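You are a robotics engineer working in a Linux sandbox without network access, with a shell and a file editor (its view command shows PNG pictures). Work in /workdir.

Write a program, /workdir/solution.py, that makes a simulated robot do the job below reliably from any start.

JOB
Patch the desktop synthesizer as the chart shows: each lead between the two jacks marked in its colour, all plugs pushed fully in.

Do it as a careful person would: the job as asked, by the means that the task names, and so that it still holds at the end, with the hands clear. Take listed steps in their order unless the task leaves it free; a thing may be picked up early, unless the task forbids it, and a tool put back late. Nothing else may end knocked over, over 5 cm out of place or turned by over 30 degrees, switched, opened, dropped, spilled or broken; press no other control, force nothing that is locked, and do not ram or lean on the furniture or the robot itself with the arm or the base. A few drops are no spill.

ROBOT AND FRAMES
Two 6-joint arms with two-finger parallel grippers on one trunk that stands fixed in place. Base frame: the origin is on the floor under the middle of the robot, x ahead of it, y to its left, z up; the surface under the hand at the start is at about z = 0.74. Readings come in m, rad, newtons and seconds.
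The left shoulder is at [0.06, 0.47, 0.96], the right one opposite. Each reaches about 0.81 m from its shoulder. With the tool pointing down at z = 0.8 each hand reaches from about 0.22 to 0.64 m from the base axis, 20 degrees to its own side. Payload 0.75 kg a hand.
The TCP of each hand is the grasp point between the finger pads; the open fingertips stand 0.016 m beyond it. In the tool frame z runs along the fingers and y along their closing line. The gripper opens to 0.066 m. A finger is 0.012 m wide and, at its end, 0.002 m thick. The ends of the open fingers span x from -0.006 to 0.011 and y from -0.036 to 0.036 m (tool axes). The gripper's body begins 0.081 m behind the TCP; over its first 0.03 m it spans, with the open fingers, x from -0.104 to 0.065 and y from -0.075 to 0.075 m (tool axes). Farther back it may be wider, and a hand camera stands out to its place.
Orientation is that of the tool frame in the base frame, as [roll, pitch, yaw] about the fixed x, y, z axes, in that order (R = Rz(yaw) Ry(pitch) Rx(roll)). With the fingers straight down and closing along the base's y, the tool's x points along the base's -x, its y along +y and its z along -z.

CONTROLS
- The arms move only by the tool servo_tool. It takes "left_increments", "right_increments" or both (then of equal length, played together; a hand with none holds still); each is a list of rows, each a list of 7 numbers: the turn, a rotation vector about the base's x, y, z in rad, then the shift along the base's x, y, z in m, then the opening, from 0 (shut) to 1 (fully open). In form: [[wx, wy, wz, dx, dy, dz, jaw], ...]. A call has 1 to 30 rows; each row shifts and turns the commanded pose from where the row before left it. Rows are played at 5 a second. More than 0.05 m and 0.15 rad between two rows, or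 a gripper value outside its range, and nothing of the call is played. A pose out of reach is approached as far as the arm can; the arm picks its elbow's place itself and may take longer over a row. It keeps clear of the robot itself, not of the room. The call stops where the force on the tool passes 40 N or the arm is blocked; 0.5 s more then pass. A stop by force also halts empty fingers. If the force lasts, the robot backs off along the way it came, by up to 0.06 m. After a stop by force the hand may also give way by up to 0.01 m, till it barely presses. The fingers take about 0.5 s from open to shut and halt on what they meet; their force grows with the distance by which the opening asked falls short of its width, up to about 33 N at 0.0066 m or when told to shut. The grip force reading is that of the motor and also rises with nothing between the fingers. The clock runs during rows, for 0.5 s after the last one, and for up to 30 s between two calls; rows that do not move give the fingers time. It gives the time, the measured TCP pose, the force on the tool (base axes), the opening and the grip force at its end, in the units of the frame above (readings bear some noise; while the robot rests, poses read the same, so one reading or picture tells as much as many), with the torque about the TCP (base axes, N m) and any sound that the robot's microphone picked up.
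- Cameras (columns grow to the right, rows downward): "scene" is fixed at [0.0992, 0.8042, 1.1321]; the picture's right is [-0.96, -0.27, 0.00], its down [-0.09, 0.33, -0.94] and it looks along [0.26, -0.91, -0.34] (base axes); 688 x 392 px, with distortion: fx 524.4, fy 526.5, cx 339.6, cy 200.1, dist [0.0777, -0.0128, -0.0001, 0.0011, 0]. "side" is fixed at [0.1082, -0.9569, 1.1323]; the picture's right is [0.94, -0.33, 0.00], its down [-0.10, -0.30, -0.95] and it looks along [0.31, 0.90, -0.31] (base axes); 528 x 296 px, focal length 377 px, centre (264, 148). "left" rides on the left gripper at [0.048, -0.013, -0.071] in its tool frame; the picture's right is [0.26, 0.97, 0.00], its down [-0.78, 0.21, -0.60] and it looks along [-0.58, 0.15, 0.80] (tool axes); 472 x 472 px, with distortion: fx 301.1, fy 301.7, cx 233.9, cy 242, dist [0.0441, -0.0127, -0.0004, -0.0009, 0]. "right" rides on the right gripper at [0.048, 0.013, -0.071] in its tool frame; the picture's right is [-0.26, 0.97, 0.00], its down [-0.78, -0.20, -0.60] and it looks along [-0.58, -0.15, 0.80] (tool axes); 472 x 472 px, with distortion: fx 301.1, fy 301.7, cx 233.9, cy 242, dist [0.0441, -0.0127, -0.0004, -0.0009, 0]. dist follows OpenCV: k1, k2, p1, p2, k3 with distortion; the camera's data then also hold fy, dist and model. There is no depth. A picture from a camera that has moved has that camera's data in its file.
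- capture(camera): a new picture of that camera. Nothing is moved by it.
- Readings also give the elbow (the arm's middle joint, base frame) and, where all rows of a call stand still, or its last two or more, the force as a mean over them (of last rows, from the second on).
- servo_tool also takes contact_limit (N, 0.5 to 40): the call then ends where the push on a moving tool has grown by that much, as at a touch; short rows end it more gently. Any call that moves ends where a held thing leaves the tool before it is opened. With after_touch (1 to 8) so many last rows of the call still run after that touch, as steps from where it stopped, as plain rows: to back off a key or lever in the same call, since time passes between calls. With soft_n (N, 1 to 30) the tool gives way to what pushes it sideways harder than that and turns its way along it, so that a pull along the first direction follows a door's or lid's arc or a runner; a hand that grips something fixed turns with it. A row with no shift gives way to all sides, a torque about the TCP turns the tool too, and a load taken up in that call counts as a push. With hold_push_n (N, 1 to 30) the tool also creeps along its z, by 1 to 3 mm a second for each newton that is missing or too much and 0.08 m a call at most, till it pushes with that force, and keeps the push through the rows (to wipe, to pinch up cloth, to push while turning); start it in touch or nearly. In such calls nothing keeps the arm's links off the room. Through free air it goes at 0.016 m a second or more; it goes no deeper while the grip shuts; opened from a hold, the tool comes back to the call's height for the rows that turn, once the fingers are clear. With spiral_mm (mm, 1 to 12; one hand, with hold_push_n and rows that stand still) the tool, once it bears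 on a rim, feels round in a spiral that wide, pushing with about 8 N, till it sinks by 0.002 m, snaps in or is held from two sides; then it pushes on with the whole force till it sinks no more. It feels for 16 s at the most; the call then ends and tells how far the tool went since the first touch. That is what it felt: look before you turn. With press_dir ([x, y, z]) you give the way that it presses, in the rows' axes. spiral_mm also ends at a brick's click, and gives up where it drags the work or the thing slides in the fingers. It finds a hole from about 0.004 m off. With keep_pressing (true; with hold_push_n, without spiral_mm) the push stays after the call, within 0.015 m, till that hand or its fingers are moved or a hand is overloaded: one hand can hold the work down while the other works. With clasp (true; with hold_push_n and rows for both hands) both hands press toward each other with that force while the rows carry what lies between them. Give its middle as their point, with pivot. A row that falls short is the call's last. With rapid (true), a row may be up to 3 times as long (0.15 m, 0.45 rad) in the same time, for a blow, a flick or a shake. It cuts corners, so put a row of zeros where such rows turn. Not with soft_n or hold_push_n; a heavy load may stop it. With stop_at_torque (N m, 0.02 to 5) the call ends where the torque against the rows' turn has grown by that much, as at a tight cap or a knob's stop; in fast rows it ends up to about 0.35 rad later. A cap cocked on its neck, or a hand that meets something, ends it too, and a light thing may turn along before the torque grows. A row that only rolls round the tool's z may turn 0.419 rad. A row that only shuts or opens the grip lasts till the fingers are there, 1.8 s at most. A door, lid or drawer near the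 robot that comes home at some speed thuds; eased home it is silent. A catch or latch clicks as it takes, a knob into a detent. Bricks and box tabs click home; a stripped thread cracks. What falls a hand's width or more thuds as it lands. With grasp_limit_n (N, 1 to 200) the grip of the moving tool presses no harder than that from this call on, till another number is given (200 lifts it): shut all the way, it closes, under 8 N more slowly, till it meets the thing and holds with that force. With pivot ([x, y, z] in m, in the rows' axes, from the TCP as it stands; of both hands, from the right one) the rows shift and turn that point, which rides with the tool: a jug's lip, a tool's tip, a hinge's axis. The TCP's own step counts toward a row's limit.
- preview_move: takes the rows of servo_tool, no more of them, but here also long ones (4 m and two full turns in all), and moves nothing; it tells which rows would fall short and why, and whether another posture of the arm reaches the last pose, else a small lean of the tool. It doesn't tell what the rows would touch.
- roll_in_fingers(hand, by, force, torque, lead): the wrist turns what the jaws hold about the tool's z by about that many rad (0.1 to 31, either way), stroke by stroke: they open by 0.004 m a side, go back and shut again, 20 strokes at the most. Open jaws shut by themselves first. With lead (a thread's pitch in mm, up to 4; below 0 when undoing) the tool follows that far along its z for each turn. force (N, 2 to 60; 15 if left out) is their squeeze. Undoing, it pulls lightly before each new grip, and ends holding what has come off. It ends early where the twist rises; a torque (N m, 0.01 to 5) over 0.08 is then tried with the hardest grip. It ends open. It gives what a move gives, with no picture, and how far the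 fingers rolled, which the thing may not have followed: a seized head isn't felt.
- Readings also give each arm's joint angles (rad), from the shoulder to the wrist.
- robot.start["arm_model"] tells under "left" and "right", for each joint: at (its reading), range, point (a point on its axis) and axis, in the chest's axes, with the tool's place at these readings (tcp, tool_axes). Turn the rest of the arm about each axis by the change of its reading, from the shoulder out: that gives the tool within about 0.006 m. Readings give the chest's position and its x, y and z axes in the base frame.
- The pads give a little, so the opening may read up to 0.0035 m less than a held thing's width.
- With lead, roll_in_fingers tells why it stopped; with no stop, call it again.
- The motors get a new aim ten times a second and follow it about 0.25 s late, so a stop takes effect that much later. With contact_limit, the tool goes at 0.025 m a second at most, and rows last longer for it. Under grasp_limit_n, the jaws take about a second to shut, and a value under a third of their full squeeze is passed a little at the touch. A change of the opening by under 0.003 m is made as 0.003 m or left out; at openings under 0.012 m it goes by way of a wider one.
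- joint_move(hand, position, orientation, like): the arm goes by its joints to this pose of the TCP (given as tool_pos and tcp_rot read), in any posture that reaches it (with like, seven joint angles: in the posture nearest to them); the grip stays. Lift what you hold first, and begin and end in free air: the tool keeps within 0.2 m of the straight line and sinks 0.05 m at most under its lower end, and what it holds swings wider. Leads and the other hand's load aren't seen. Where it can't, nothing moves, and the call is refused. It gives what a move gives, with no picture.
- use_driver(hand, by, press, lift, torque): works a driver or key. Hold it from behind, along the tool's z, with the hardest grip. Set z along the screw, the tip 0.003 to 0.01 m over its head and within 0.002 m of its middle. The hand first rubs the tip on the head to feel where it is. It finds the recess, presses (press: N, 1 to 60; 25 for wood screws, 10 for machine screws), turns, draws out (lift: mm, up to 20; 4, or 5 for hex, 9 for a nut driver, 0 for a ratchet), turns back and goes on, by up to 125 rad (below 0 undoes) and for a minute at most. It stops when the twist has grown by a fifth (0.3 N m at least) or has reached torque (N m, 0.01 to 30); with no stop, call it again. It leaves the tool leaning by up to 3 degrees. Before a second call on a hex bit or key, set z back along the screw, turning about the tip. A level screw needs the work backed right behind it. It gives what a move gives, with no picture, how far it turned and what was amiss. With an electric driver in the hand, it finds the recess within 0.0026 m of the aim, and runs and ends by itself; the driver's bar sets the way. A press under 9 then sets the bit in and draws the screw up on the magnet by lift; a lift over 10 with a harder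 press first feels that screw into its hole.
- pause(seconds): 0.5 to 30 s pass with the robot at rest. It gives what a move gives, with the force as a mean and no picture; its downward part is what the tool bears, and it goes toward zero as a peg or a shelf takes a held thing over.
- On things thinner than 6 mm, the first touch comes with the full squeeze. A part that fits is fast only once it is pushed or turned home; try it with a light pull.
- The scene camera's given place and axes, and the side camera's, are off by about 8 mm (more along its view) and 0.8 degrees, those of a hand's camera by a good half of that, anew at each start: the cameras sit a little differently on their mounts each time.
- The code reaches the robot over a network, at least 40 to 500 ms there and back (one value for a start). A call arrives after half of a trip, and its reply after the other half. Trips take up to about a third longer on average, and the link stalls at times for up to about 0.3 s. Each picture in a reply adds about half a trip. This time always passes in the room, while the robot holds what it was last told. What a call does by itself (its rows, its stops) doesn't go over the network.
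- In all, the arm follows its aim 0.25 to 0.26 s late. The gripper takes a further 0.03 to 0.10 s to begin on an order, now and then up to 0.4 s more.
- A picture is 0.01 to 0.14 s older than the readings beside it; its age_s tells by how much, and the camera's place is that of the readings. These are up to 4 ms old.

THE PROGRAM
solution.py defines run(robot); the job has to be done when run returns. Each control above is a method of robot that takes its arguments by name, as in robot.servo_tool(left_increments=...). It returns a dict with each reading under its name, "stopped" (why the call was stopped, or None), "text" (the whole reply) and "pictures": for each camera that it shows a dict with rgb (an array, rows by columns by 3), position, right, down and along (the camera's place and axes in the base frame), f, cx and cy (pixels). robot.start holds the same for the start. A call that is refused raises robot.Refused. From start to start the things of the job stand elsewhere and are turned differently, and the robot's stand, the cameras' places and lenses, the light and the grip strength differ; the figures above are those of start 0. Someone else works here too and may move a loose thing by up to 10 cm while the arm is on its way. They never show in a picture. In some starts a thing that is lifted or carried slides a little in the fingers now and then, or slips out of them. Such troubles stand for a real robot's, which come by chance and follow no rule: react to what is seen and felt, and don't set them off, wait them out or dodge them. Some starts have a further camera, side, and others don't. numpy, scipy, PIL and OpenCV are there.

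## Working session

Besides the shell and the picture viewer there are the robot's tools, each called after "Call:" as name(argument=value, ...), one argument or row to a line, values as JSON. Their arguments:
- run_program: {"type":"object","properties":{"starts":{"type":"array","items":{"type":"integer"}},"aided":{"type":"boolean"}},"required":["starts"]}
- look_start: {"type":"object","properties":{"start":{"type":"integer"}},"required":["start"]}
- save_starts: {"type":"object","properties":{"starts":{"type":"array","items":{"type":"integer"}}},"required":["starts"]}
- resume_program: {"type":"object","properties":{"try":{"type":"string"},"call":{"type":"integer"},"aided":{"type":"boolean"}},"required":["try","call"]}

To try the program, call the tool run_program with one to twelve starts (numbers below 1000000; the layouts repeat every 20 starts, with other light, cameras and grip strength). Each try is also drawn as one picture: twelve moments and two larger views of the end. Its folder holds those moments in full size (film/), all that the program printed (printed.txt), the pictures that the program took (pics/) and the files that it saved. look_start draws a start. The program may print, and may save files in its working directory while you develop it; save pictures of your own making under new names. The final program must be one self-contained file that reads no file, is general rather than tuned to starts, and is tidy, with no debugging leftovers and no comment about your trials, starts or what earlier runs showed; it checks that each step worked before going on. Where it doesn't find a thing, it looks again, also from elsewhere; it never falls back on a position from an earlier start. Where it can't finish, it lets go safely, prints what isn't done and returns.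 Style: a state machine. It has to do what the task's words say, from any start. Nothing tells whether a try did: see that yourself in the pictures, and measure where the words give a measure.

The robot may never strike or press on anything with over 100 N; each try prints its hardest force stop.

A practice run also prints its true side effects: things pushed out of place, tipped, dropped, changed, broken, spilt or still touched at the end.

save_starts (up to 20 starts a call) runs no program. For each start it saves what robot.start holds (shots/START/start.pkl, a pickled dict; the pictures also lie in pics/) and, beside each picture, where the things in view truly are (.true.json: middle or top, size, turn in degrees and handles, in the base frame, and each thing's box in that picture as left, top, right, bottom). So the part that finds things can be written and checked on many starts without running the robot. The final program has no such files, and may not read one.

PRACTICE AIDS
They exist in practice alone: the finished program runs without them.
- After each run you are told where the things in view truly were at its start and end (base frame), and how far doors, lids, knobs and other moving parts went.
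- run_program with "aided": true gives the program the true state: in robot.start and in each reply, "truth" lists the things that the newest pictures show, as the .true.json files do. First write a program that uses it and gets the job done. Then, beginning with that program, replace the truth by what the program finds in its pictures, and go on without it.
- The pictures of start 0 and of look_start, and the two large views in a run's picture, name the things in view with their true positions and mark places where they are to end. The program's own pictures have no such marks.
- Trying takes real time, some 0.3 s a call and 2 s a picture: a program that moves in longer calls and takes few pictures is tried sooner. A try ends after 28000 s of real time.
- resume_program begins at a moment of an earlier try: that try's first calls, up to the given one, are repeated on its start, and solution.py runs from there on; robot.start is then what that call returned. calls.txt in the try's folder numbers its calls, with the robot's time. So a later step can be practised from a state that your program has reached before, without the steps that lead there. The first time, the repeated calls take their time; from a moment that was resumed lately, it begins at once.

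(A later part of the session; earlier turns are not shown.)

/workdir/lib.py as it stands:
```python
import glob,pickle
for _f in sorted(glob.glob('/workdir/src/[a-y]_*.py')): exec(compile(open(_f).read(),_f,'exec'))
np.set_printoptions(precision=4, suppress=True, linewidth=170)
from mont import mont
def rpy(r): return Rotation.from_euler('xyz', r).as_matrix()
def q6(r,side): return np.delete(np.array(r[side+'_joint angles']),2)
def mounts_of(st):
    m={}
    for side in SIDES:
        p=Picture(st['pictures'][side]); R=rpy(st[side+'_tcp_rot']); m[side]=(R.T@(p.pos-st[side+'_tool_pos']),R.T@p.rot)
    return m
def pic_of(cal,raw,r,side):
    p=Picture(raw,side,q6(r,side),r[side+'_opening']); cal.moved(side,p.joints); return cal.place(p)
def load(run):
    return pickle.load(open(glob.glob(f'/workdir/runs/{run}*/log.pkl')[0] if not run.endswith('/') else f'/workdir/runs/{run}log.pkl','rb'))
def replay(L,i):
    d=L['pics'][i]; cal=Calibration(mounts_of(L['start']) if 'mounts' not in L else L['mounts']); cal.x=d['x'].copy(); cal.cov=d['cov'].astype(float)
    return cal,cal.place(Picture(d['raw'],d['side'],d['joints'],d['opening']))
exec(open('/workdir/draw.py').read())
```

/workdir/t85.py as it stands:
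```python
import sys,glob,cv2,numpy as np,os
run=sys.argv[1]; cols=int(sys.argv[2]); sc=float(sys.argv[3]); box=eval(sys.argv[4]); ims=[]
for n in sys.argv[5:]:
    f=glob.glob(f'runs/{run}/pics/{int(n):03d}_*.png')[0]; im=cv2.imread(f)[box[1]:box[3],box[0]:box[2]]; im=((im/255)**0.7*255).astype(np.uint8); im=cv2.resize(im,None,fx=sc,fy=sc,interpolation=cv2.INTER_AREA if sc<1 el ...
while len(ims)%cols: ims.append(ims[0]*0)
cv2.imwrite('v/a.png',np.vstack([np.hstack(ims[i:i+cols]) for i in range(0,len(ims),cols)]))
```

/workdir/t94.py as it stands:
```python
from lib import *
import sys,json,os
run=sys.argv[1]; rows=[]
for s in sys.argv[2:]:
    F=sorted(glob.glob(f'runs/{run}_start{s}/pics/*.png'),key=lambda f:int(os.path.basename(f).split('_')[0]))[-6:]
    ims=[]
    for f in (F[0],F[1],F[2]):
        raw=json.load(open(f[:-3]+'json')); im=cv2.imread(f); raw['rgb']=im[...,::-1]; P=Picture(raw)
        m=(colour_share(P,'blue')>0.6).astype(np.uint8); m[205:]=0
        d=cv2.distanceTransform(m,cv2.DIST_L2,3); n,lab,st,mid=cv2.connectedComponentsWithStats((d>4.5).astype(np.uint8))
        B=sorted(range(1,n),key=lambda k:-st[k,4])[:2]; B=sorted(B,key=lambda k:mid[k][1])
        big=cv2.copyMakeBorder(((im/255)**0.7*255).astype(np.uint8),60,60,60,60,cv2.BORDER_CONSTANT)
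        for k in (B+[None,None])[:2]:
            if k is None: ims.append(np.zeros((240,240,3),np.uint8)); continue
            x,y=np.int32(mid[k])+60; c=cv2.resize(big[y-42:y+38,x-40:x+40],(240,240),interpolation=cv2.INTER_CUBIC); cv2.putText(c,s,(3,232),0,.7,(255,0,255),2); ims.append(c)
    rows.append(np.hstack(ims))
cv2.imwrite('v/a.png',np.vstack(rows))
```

View /workdir/v/a.png

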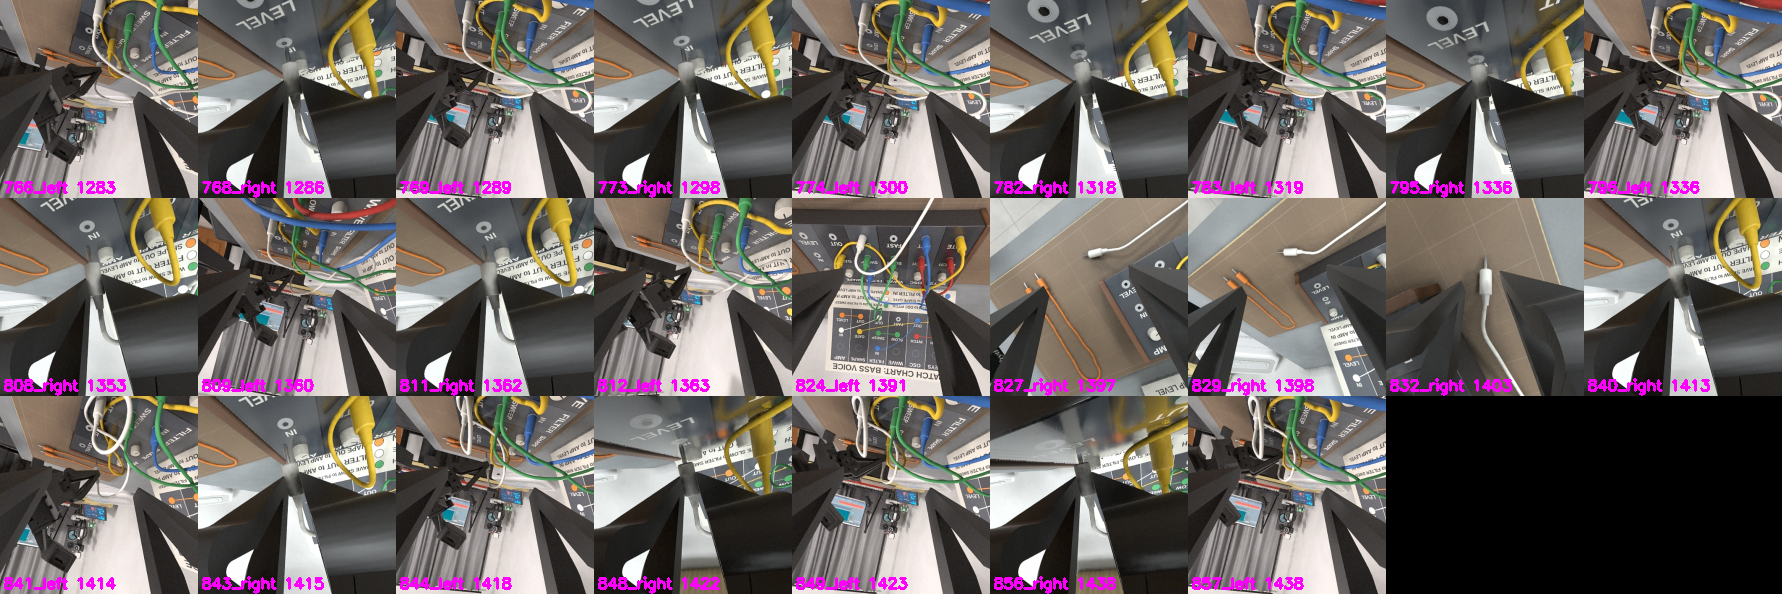

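Call:
run_program(
  starts=[103,104,105,107,108,109,110,111],
  aided=false,
)

```text
start 103: the program ran to its end; ended at 971 s after 572 calls; force stops 0; side effects: none; picture: runs/039_start103/film.png
truly, at the start (base frame, m): green patch lead middle [0.411, 0.374, 0.751]; green patch plug middle [0.28, 0.391, 0.755], turned -90.0 degrees; green patch plug middle [0.28, 0.357, 0.755], turned -90.0 degrees; red patch lead middle [0.411, 0.304, 0.751]; red patch plug middle [0.28, 0.321, 0.755], turned -90.0 degrees; red patch plug middle [0.28, 0.286, 0.755], turned -90.0 degrees; white patch lead middle [0.411, 0.234, 0.751]; white patch plug middle [0.28, 0.251, 0.755], turned -90.0 degrees; white patch plug middle [0.281, 0.217, 0.755], turned -90.0 degrees; yellow patch lead middle [0.413, -0.186, 0.751]; yellow patch plug middle [0.282, -0.169, 0.755], turned -90.0 degrees; yellow patch plug middle [0.282, -0.203, 0.755], turned -90.0 degrees; orange patch lead middle [0.413, -0.256, 0.751]; orange patch plug middle [0.282, -0.239, 0.755], turned -90.0 degrees; orange patch plug middle [0.283, -0.273, 0.755], turned -90.0 degrees; blue patch lead middle [0.414, -0.326, 0.751]
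truly, at the end (base frame, m): green patch lead middle [0.482, 0.023, 0.83]; green patch plug middle [0.399, -0.002, 0.801], turned -159.0 degrees; green patch plug middle [0.399, 0.05, 0.801], turned -86.0 degrees; red patch lead middle [0.477, 0.108, 0.828]; red patch plug middle [0.399, 0.102, 0.801], turned 157.0 degrees; red patch plug middle [0.398, 0.154, 0.801], turned -100.0 degrees; white patch lead middle [0.367, -0.037, 0.872]; white patch plug middle [0.4, -0.106, 0.801], turned -113.0 degrees; white patch plug middle [0.357, -0.002, 0.801], turned 153.0 degrees; yellow patch lead middle [0.404, 0.012, 0.827]; yellow patch plug middle [0.356, 0.154, 0.801], turned -150.0 degrees; yellow patch plug middle [0.4, -0.054, 0.801], turned -86.0 degrees; orange patch lead middle [0.44, -0.069, 0.858]; orange patch plug middle [0.358, -0.106, 0.801], turned -76.0 degrees; orange patch plug middle [0.358, -0.054, 0.801], turned -16.0 degrees; blue patch lead middle [0.398, -0.015, 0.832]

start 104: the program ran to its end; ended at 1230 s after 715 calls; force stops 0; side effects: none; picture: runs/039_start104/film.png
truly, at the start (base frame, m): green patch lead middle [0.481, 0.327, 0.751]; green patch plug middle [0.35, 0.346, 0.755], turned -91.0 degrees; green patch plug middle [0.35, 0.311, 0.755], turned -91.0 degrees; red patch lead middle [0.48, 0.257, 0.751]; red patch plug middle [0.35, 0.276, 0.755], turned -91.0 degrees; red patch plug middle [0.349, 0.241, 0.755], turned -91.0 degrees; white patch lead middle [0.479, 0.187, 0.751]; white patch plug middle [0.349, 0.206, 0.755], turned -91.0 degrees; white patch plug middle [0.349, 0.171, 0.755], turned -91.0 degrees; yellow patch lead middle [0.475, -0.233, 0.751]; yellow patch plug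 middle [0.344, -0.214, 0.755], turned -91.0 degrees; yellow patch plug middle [0.344, -0.249, 0.755], turned -91.0 degrees; orange patch lead middle [0.474, -0.303, 0.751]; orange patch plug middle [0.344, -0.284, 0.755], turned -91.0 degrees; orange patch plug middle [0.343, -0.319, 0.755], turned -91.0 degrees; blue patch lead middle [0.474, -0.373, 0.751]
truly, at the end (base frame, m): green patch lead middle [0.551, -0.012, 0.837]; green patch plug middle [0.465, 0.003, 0.801], turned 163.0 degrees; green patch plug middle [0.464, -0.049, 0.801], turned -105.0 degrees; red patch lead middle [0.538, 0.064, 0.807]; red patch plug middle [0.465, 0.055, 0.801], turned 152.0 degrees; red patch plug middle [0.466, 0.107, 0.801], turned -86.0 degrees; white patch lead middle [0.455, -0.056, 0.832]; white patch plug middle [0.422, -0.049, 0.801], turned -99.0 degrees; white patch plug middle [0.464, -0.153, 0.801], turned 32.0 degrees; yellow patch lead middle [0.503, 0.021, 0.833]; yellow patch plug middle [0.464, -0.101, 0.801], turned -78.0 degrees; yellow patch plug middle [0.424, 0.107, 0.801], turned -8.0 degrees; orange patch lead middle [0.505, -0.117, 0.848]; orange patch plug middle [0.422, -0.153, 0.801], turned -86.0 degrees; orange patch plug middle [0.422, -0.101, 0.801], turned -25.0 degrees; blue patch lead middle [0.527, 0.046, 0.834]

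start 105: the program ran to its end; ended at 915 s after 573 calls; force stops 0; side effects: none; picture: runs/039_start105/film.png
truly, at the start (base frame, m): green patch lead middle [0.465, 0.318, 0.751]; green patch plug middle [0.334, 0.335, 0.755], turned -90.0 degrees; green patch plug middle [0.334, 0.3, 0.755], turned -90.0 degrees; red patch lead middle [0.465, 0.248, 0.751]; red patch plug middle [0.334, 0.265, 0.755], turned -90.0 degrees; red patch plug middle [0.335, 0.23, 0.755], turned -90.0 degrees; white patch lead middle [0.466, 0.178, 0.751]; white patch plug middle [0.335, 0.195, 0.755], turned -90.0 degrees; white patch plug middle [0.335, 0.16, 0.755], turned -90.0 degrees; yellow patch lead middle [0.468, -0.242, 0.751]; yellow patch plug middle [0.337, -0.225, 0.755], turned -90.0 degrees; yellow patch plug middle [0.337, -0.26, 0.755], turned -90.0 degrees; orange patch lead middle [0.468, -0.312, 0.751]; orange patch plug middle [0.337, -0.295, 0.755], turned -90.0 degrees; orange patch plug middle [0.337, -0.33, 0.755], turned -90.0 degrees; blue patch lead middle [0.468, -0.382, 0.751]
truly, at the end (base frame, m): green patch lead middle [0.542, -0.025, 0.846]; green patch plug middle [0.453, -0.006, 0.801], turned -116.0 degrees; green patch plug middle [0.453, -0.058, 0.801], turned -103.0 degrees; red patch lead middle [0.529, 0.063, 0.812]; red patch plug middle [0.453, 0.046, 0.801], turned 147.0 degrees; red patch plug middle [0.453, 0.098, 0.801], turned -88.0 degrees; white patch lead middle [0.506, -0.092, 0.822]; white patch plug middle [0.411, -0.058, 0.801], turned -114.0 degrees; white patch plug middle [0.454, -0.161, 0.801], turned -23.0 degrees; yellow patch lead middle [0.487, 0.0, 0.829]; yellow patch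 plug middle [0.411, 0.098, 0.801], turned -162.0 degrees; yellow patch plug middle [0.453, -0.109, 0.801], turned -86.0 degrees; orange patch lead middle [0.494, -0.123, 0.851]; orange patch plug middle [0.412, -0.162, 0.801], turned -94.0 degrees; orange patch plug middle [0.412, -0.11, 0.801], turned -24.0 degrees; blue patch lead middle [0.517, 0.034, 0.849]

start 107: the program ran to its end; ended at 1091 s after 570 calls; force stops 0; side effects: none; picture: runs/039_start107/film.png
truly, at the start (base frame, m): green patch lead middle [0.421, 0.373, 0.751]; green patch plug middle [0.29, 0.389, 0.755], turned -89.0 degrees; green patch plug middle [0.29, 0.354, 0.755], turned -89.0 degrees; red patch lead middle [0.422, 0.303, 0.751]; red patch plug middle [0.291, 0.319, 0.755], turned -89.0 degrees; red patch plug middle [0.291, 0.284, 0.755], turned -89.0 degrees; white patch lead middle [0.423, 0.233, 0.751]; white patch plug middle [0.292, 0.249, 0.755], turned -89.0 degrees; white patch plug middle [0.292, 0.214, 0.755], turned -89.0 degrees; yellow patch lead middle [0.429, -0.187, 0.751]; yellow patch plug middle [0.298, -0.171, 0.755], turned -89.0 degrees; yellow patch plug middle [0.299, -0.206, 0.755], turned -89.0 degrees; orange patch lead middle [0.43, -0.257, 0.751]; orange patch plug middle [0.299, -0.241, 0.755], turned -89.0 degrees; orange patch plug middle [0.3, -0.276, 0.755], turned -89.0 degrees; blue patch lead middle [0.431, -0.327, 0.751]
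truly, at the end (base frame, m): green patch lead middle [0.496, 0.021, 0.847]; green patch plug middle [0.414, -0.003, 0.801], turned -144.0 degrees; green patch plug middle [0.413, 0.049, 0.801], turned -98.0 degrees; red patch lead middle [0.491, 0.112, 0.827]; red patch plug middle [0.412, 0.101, 0.801], turned 160.0 degrees; red patch plug middle [0.411, 0.153, 0.801], turned -102.0 degrees; white patch lead middle [0.465, -0.009, 0.863]; white patch plug middle [0.415, -0.107, 0.801], turned -115.0 degrees; white patch plug middle [0.372, -0.004, 0.801], turned 138.0 degrees; yellow patch lead middle [0.401, 0.023, 0.821]; yellow patch plug middle [0.369, 0.152, 0.801], turned -167.0 degrees; yellow patch plug middle [0.414, -0.055, 0.801], turned -81.0 degrees; orange patch lead middle [0.454, -0.068, 0.857]; orange patch plug middle [0.373, -0.108, 0.801], turned -77.0 degrees; orange patch plug middle [0.372, -0.056, 0.802], turned -28.0 degrees; blue patch lead middle [0.473, 0.095, 0.848]

start 108: the program ran to its end; ended at 1040 s after 577 calls; force stops 0; side effects: none; picture: runs/039_start108/film.png
truly, at the start (base frame, m): green patch lead middle [0.459, 0.32, 0.751]; green patch plug middle [0.328, 0.338, 0.755], turned -90.0 degrees; green patch plug middle [0.328, 0.303, 0.755], turned -90.0 degrees; red patch lead middle [0.458, 0.25, 0.751]; red patch plug middle [0.328, 0.268, 0.755], turned -90.0 degrees; red patch plug middle [0.328, 0.233, 0.755], turned -90.0 degrees; white patch lead middle [0.458, 0.18, 0.751]; white patch plug middle [0.327, 0.198, 0.755], turned -90.0 degrees; white patch plug middle [0.327, 0.163, 0.755], turned -90.0 degrees; yellow patch lead middle [0.456, -0.24, 0.751]; yellow patch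 plug middle [0.325, -0.222, 0.755], turned -90.0 degrees; yellow patch plug middle [0.325, -0.257, 0.755], turned -90.0 degrees; orange patch lead middle [0.455, -0.31, 0.751]; orange patch plug middle [0.324, -0.292, 0.755], turned -90.0 degrees; orange patch plug middle [0.324, -0.327, 0.755], turned -90.0 degrees; blue patch lead middle [0.455, -0.38, 0.751]
truly, at the end (base frame, m): green patch lead middle [0.53, -0.026, 0.841]; green patch plug middle [0.444, -0.004, 0.801], turned 163.0 degrees; green patch plug middle [0.444, -0.056, 0.801], turned -102.0 degrees; red patch lead middle [0.519, 0.064, 0.81]; red patch plug middle [0.445, 0.048, 0.801], turned 148.0 degrees; red patch plug middle [0.445, 0.1, 0.801], turned -94.0 degrees; white patch lead middle [0.499, -0.106, 0.824]; white patch plug middle [0.402, -0.056, 0.801], turned -123.0 degrees; white patch plug middle [0.444, -0.16, 0.801], turned 7.0 degrees; yellow patch lead middle [0.479, 0.0, 0.828]; yellow patch plug middle [0.403, 0.1, 0.801], turned -169.0 degrees; yellow patch plug middle [0.444, -0.108, 0.801], turned -73.0 degrees; orange patch lead middle [0.485, -0.123, 0.851]; orange patch plug middle [0.402, -0.16, 0.801], turned -93.0 degrees; orange patch plug middle [0.402, -0.108, 0.801], turned -38.0 degrees; blue patch lead middle [0.505, 0.041, 0.842]

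start 109: the program ran to its end; ended at 1024 s after 572 calls; force stops 0; side effects: none; picture: runs/039_start109/film.png
truly, at the start (base frame, m): green patch lead middle [0.458, 0.33, 0.751]; green patch plug middle [0.328, 0.348, 0.755], turned -90.0 degrees; green patch plug middle [0.328, 0.313, 0.755], turned -90.0 degrees; red patch lead middle [0.458, 0.26, 0.751]; red patch plug middle [0.327, 0.278, 0.755], turned -90.0 degrees; red patch plug middle [0.327, 0.243, 0.755], turned -90.0 degrees; white patch lead middle [0.458, 0.19, 0.751]; white patch plug middle [0.327, 0.208, 0.755], turned -90.0 degrees; white patch plug middle [0.327, 0.173, 0.755], turned -90.0 degrees; yellow patch lead middle [0.457, -0.23, 0.751]; yellow patch plug middle [0.326, -0.212, 0.755], turned -90.0 degrees; yellow patch plug middle [0.326, -0.247, 0.755], turned -90.0 degrees; orange patch lead middle [0.456, -0.3, 0.751]; orange patch plug middle [0.326, -0.282, 0.755], turned -90.0 degrees; orange patch plug middle [0.326, -0.317, 0.755], turned -90.0 degrees; blue patch lead middle [0.456, -0.37, 0.751]
truly, at the end (base frame, m): green patch lead middle [0.531, -0.023, 0.82]; green patch plug middle [0.445, 0.006, 0.801], turned -90.0 degrees; green patch plug middle [0.445, -0.046, 0.801], turned -105.0 degrees; red patch lead middle [0.519, 0.07, 0.807]; red patch plug middle [0.445, 0.058, 0.801], turned 154.0 degrees; red patch plug middle [0.445, 0.11, 0.801], turned -98.0 degrees; white patch lead middle [0.493, -0.077, 0.824]; white patch plug middle [0.403, -0.046, 0.801], turned -106.0 degrees; white patch plug middle [0.445, -0.15, 0.802], turned -22.0 degrees; yellow patch lead middle [0.478, 0.01, 0.827]; yellow patch plug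 middle [0.403, 0.11, 0.801], turned 179.0 degrees; yellow patch plug middle [0.445, -0.098, 0.801], turned -72.0 degrees; orange patch lead middle [0.484, -0.11, 0.851]; orange patch plug middle [0.403, -0.15, 0.801], turned -87.0 degrees; orange patch plug middle [0.403, -0.098, 0.801], turned -20.0 degrees; blue patch lead middle [0.498, 0.052, 0.83]

start 110: the program ran to its end; ended at 1143 s after 607 calls; force stops 0; side effects: none; picture: runs/039_start110/film.png
truly, at the start (base frame, m): green patch lead middle [0.466, 0.275, 0.751]; green patch plug middle [0.335, 0.292, 0.755], turned -90.0 degrees; green patch plug middle [0.335, 0.257, 0.755], turned -90.0 degrees; red patch lead middle [0.466, 0.205, 0.751]; red patch plug middle [0.335, 0.222, 0.755], turned -90.0 degrees; red patch plug middle [0.335, 0.187, 0.755], turned -90.0 degrees; white patch lead middle [0.466, 0.135, 0.751]; white patch plug middle [0.335, 0.152, 0.755], turned -90.0 degrees; white patch plug middle [0.335, 0.117, 0.755], turned -90.0 degrees; yellow patch lead middle [0.466, -0.285, 0.751]; yellow patch plug middle [0.335, -0.268, 0.755], turned -90.0 degrees; yellow patch plug middle [0.335, -0.303, 0.755], turned -90.0 degrees; orange patch lead middle [0.466, -0.355, 0.751]; orange patch plug middle [0.335, -0.338, 0.755], turned -90.0 degrees; orange patch plug middle [0.335, -0.373, 0.755], turned -90.0 degrees; blue patch lead middle [0.466, -0.426, 0.751]
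truly, at the end (base frame, m): green patch lead middle [0.534, -0.075, 0.817]; green patch plug middle [0.453, -0.049, 0.801], turned 158.0 degrees; green patch plug middle [0.453, -0.101, 0.801], turned -112.0 degrees; red patch lead middle [0.534, 0.011, 0.837]; red patch plug middle [0.453, 0.003, 0.801], turned 145.0 degrees; red patch plug middle [0.453, 0.055, 0.801], turned -97.0 degrees; white patch lead middle [0.501, -0.132, 0.826]; white patch plug middle [0.411, -0.101, 0.801], turned -108.0 degrees; white patch plug middle [0.453, -0.205, 0.801], turned -16.0 degrees; yellow patch lead middle [0.452, -0.077, 0.824]; yellow patch plug middle [0.411, 0.055, 0.801], turned -161.0 degrees; yellow patch plug middle [0.453, -0.153, 0.801], turned -102.0 degrees; orange patch lead middle [0.494, -0.17, 0.849]; orange patch plug middle [0.411, -0.205, 0.801], turned -97.0 degrees; orange patch plug middle [0.411, -0.153, 0.801], turned -26.0 degrees; blue patch lead middle [0.515, -0.007, 0.862]

start 111: the program ran to its end; ended at 1092 s after 683 calls; force stops 0; side effects: none; picture: runs/039_start111/film.png
truly, at the start (base frame, m): green patch lead middle [0.473, 0.219, 0.751]; green patch plug middle [0.342, 0.237, 0.755], turned -90.0 degrees; green patch plug middle [0.342, 0.202, 0.755], turned -90.0 degrees; red patch lead middle [0.472, 0.149, 0.751]; red patch plug middle [0.342, 0.167, 0.755], turned -90.0 degrees; red patch plug middle [0.342, 0.132, 0.755], turned -90.0 degrees; white patch lead middle [0.472, 0.079, 0.751]; white patch plug middle [0.341, 0.097, 0.755], turned -90.0 degrees; white patch plug middle [0.341, 0.062, 0.755], turned -90.0 degrees; yellow patch lead middle [0.469, -0.341, 0.751]; yellow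 patch plug middle [0.339, -0.323, 0.755], turned -90.0 degrees; yellow patch plug middle [0.338, -0.358, 0.755], turned -90.0 degrees; orange patch lead middle [0.469, -0.411, 0.751]; orange patch plug middle [0.338, -0.393, 0.755], turned -90.0 degrees; orange patch plug middle [0.338, -0.428, 0.755], turned -90.0 degrees; blue patch lead middle [0.468, -0.481, 0.751]
truly, at the end (base frame, m): green patch lead middle [0.54, -0.13, 0.858]; green patch plug middle [0.459, -0.157, 0.801], turned 101.0 degrees; green patch plug middle [0.459, -0.105, 0.801], turned -170.0 degrees; red patch lead middle [0.544, -0.036, 0.828]; red patch plug middle [0.46, -0.001, 0.801], turned -161.0 degrees; red patch plug middle [0.459, -0.053, 0.801], turned -114.0 degrees; white patch lead middle [0.505, -0.178, 0.855]; white patch plug middle [0.458, -0.261, 0.802], turned 103.0 degrees; white patch plug middle [0.417, -0.157, 0.801], turned -173.0 degrees; yellow patch lead middle [0.457, -0.118, 0.823]; yellow patch plug middle [0.418, -0.001, 0.801], turned -176.0 degrees; yellow patch plug middle [0.458, -0.209, 0.801], turned -108.0 degrees; orange patch lead middle [0.499, -0.226, 0.858]; orange patch plug middle [0.416, -0.261, 0.802], turned -101.0 degrees; orange patch plug middle [0.417, -0.209, 0.801], turned -22.0 degrees; blue patch lead middle [0.522, -0.064, 0.856]
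```

```bash
cd /workdir; for s in 103 104 105 107 108 109 110 111; do echo $s $(cat runs/039_start$s/printed.txt | tr '\n' ';'); done; cmp solution.py runs/039_start111/solution.py && echo same; python t94.py 039 103 104 105 107 108 109 110 111; python - <<'E'
import cv2,numpy as np
im=cv2.imread('/workdir/v/a.png')[:,:960]
cv2.imwrite('/workdir/v/a.png',np.hstack([im[:960],im[960:]]))
E
```

```text
103
104
105
107
108
109
110
111
same
```

View /workdir/v/a.png

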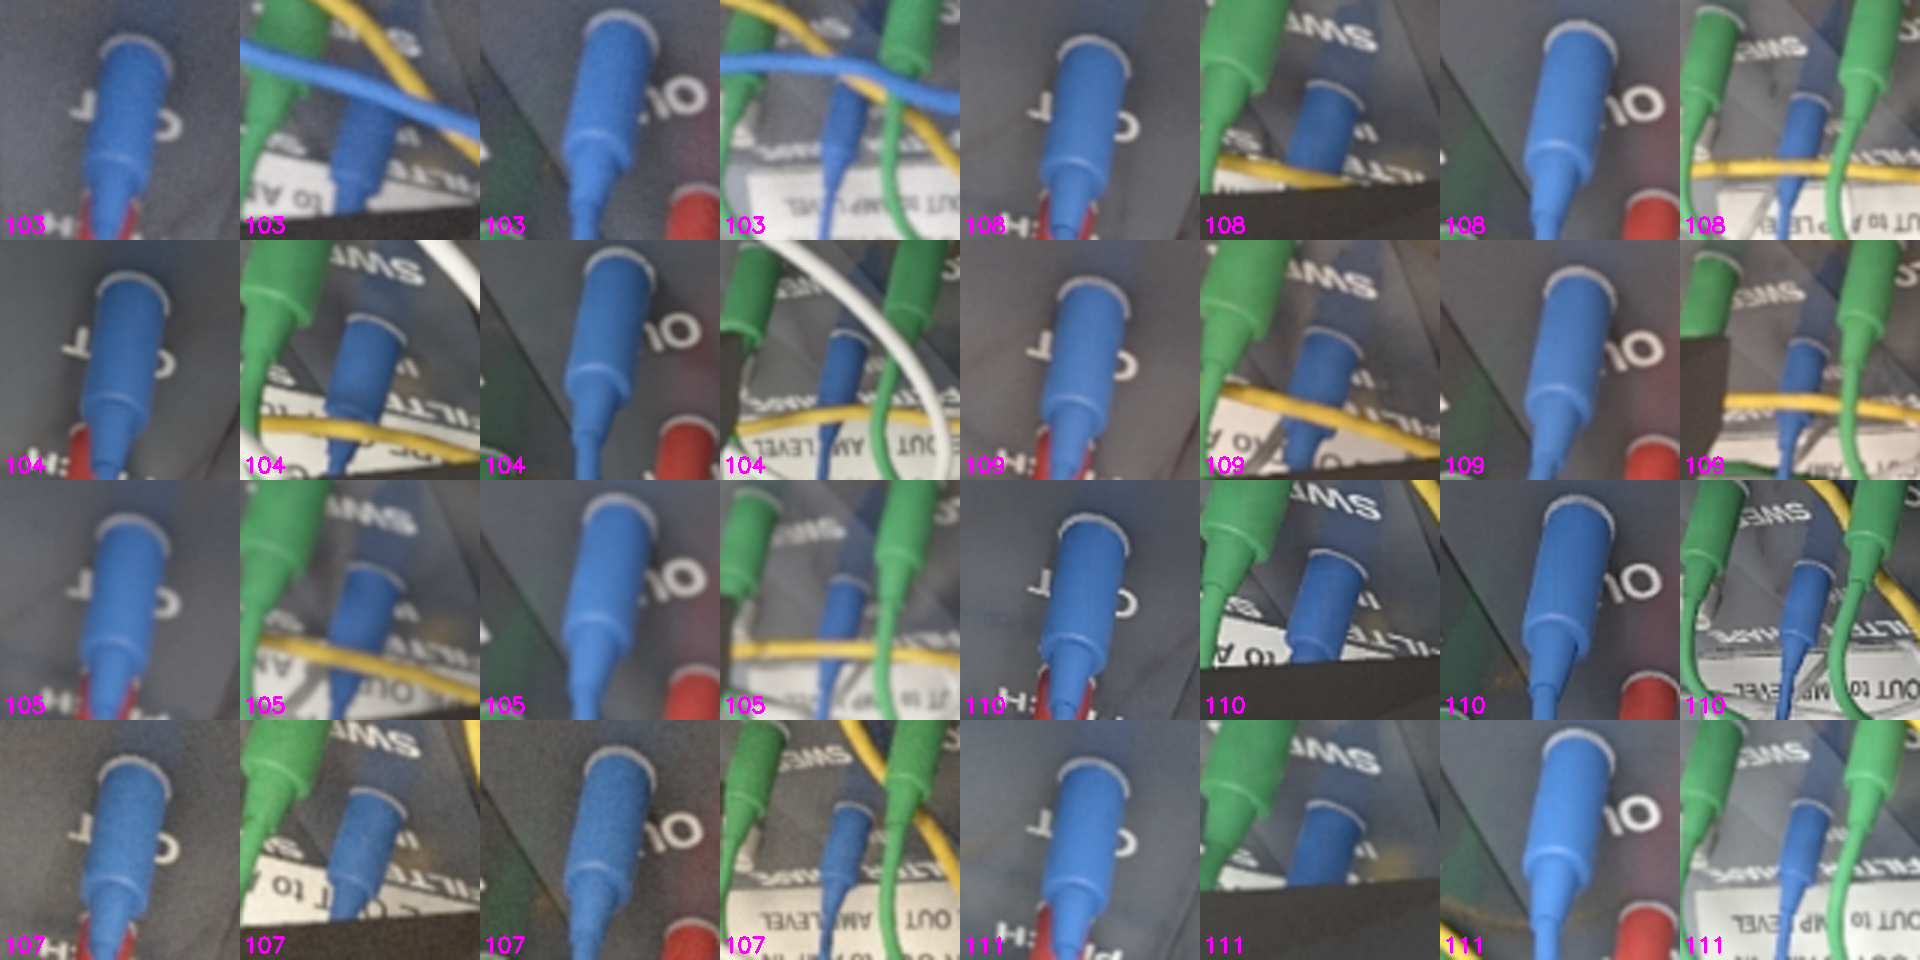

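```bash
cd /workdir; N=$(ls runs/039_start103/pics/*.png | sed 's/.*\///; s/_.*//' | sort -n | tail -6 | tr '\n' ' '); echo $N; python t85.py 039_start103 2 2.4 '(20,70,400,240)' $N
```

```text
613 616 618 621 623 625
```

View /workdir/v/a.png

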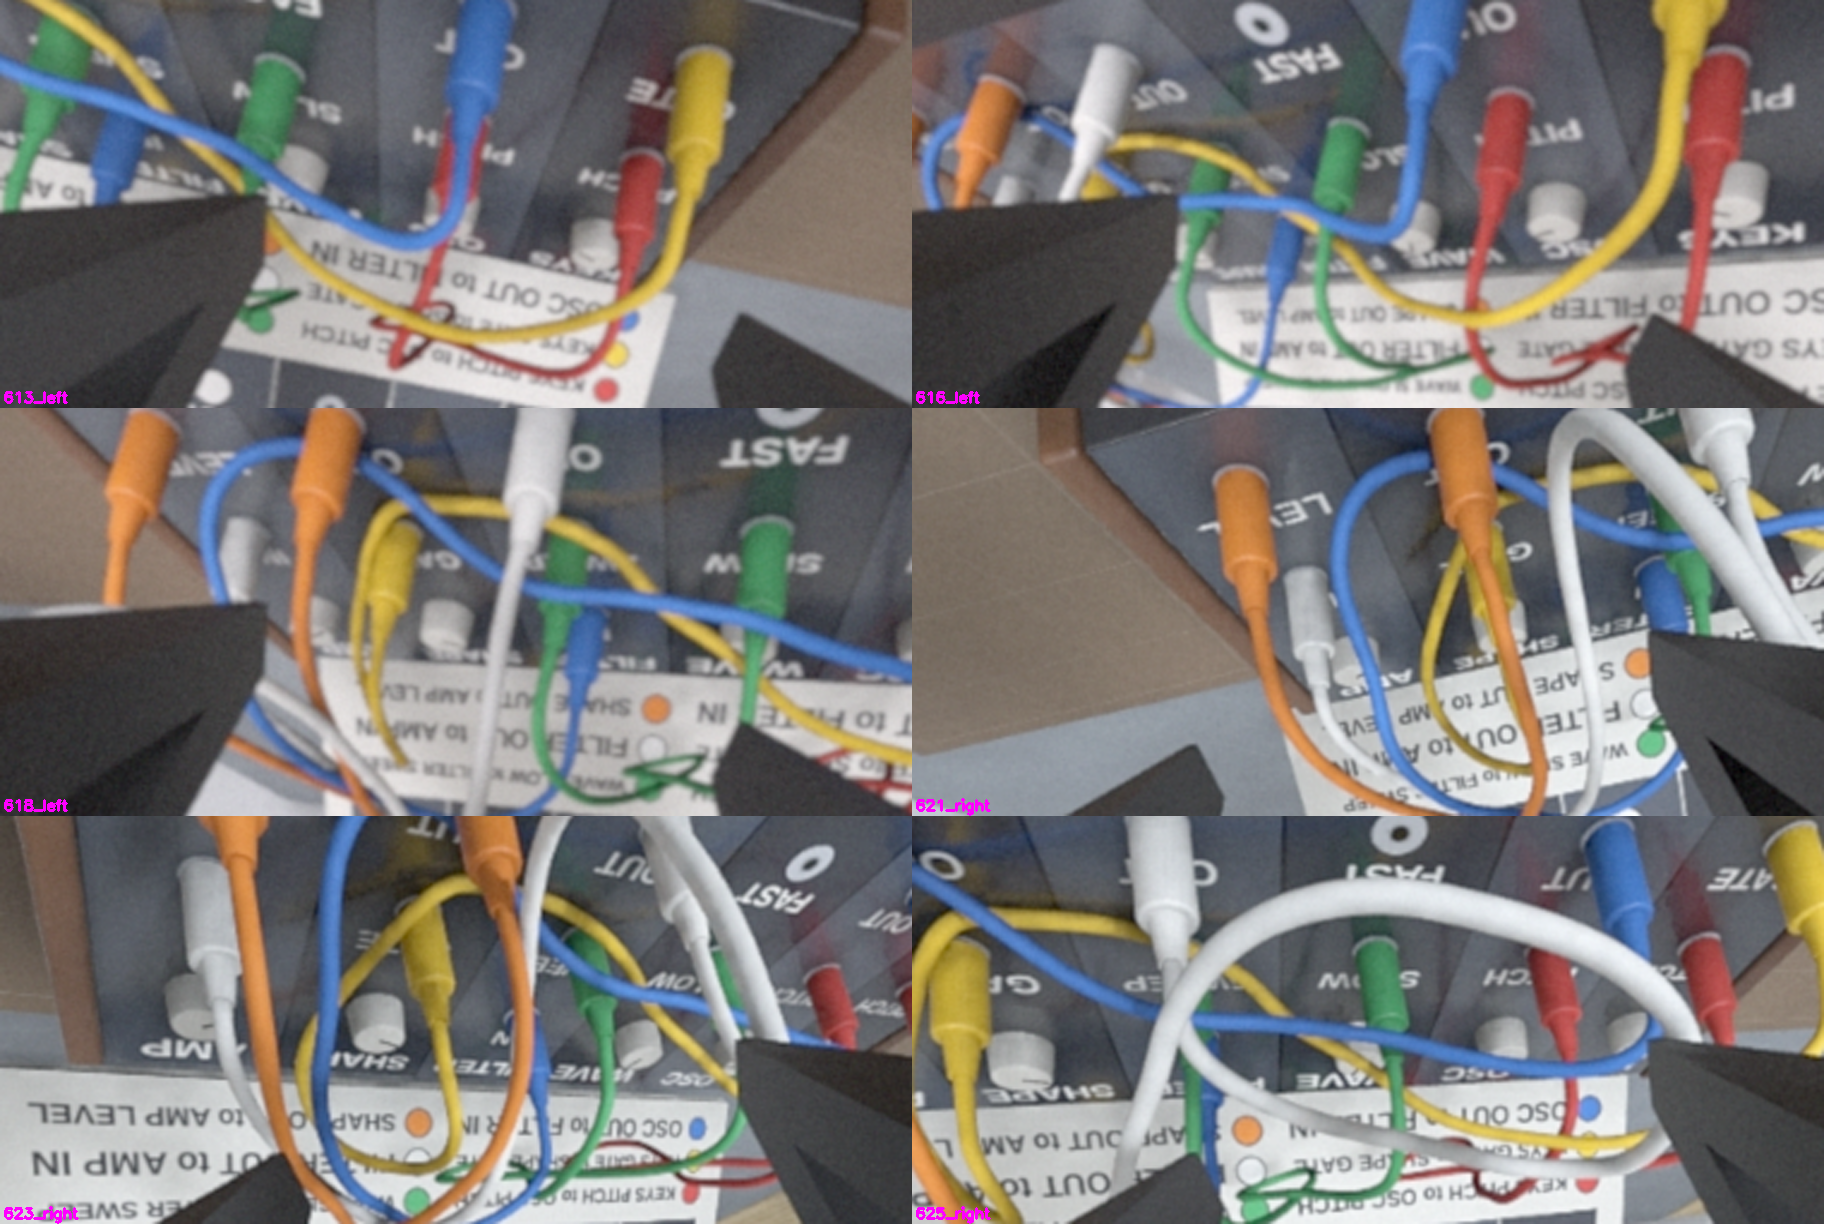

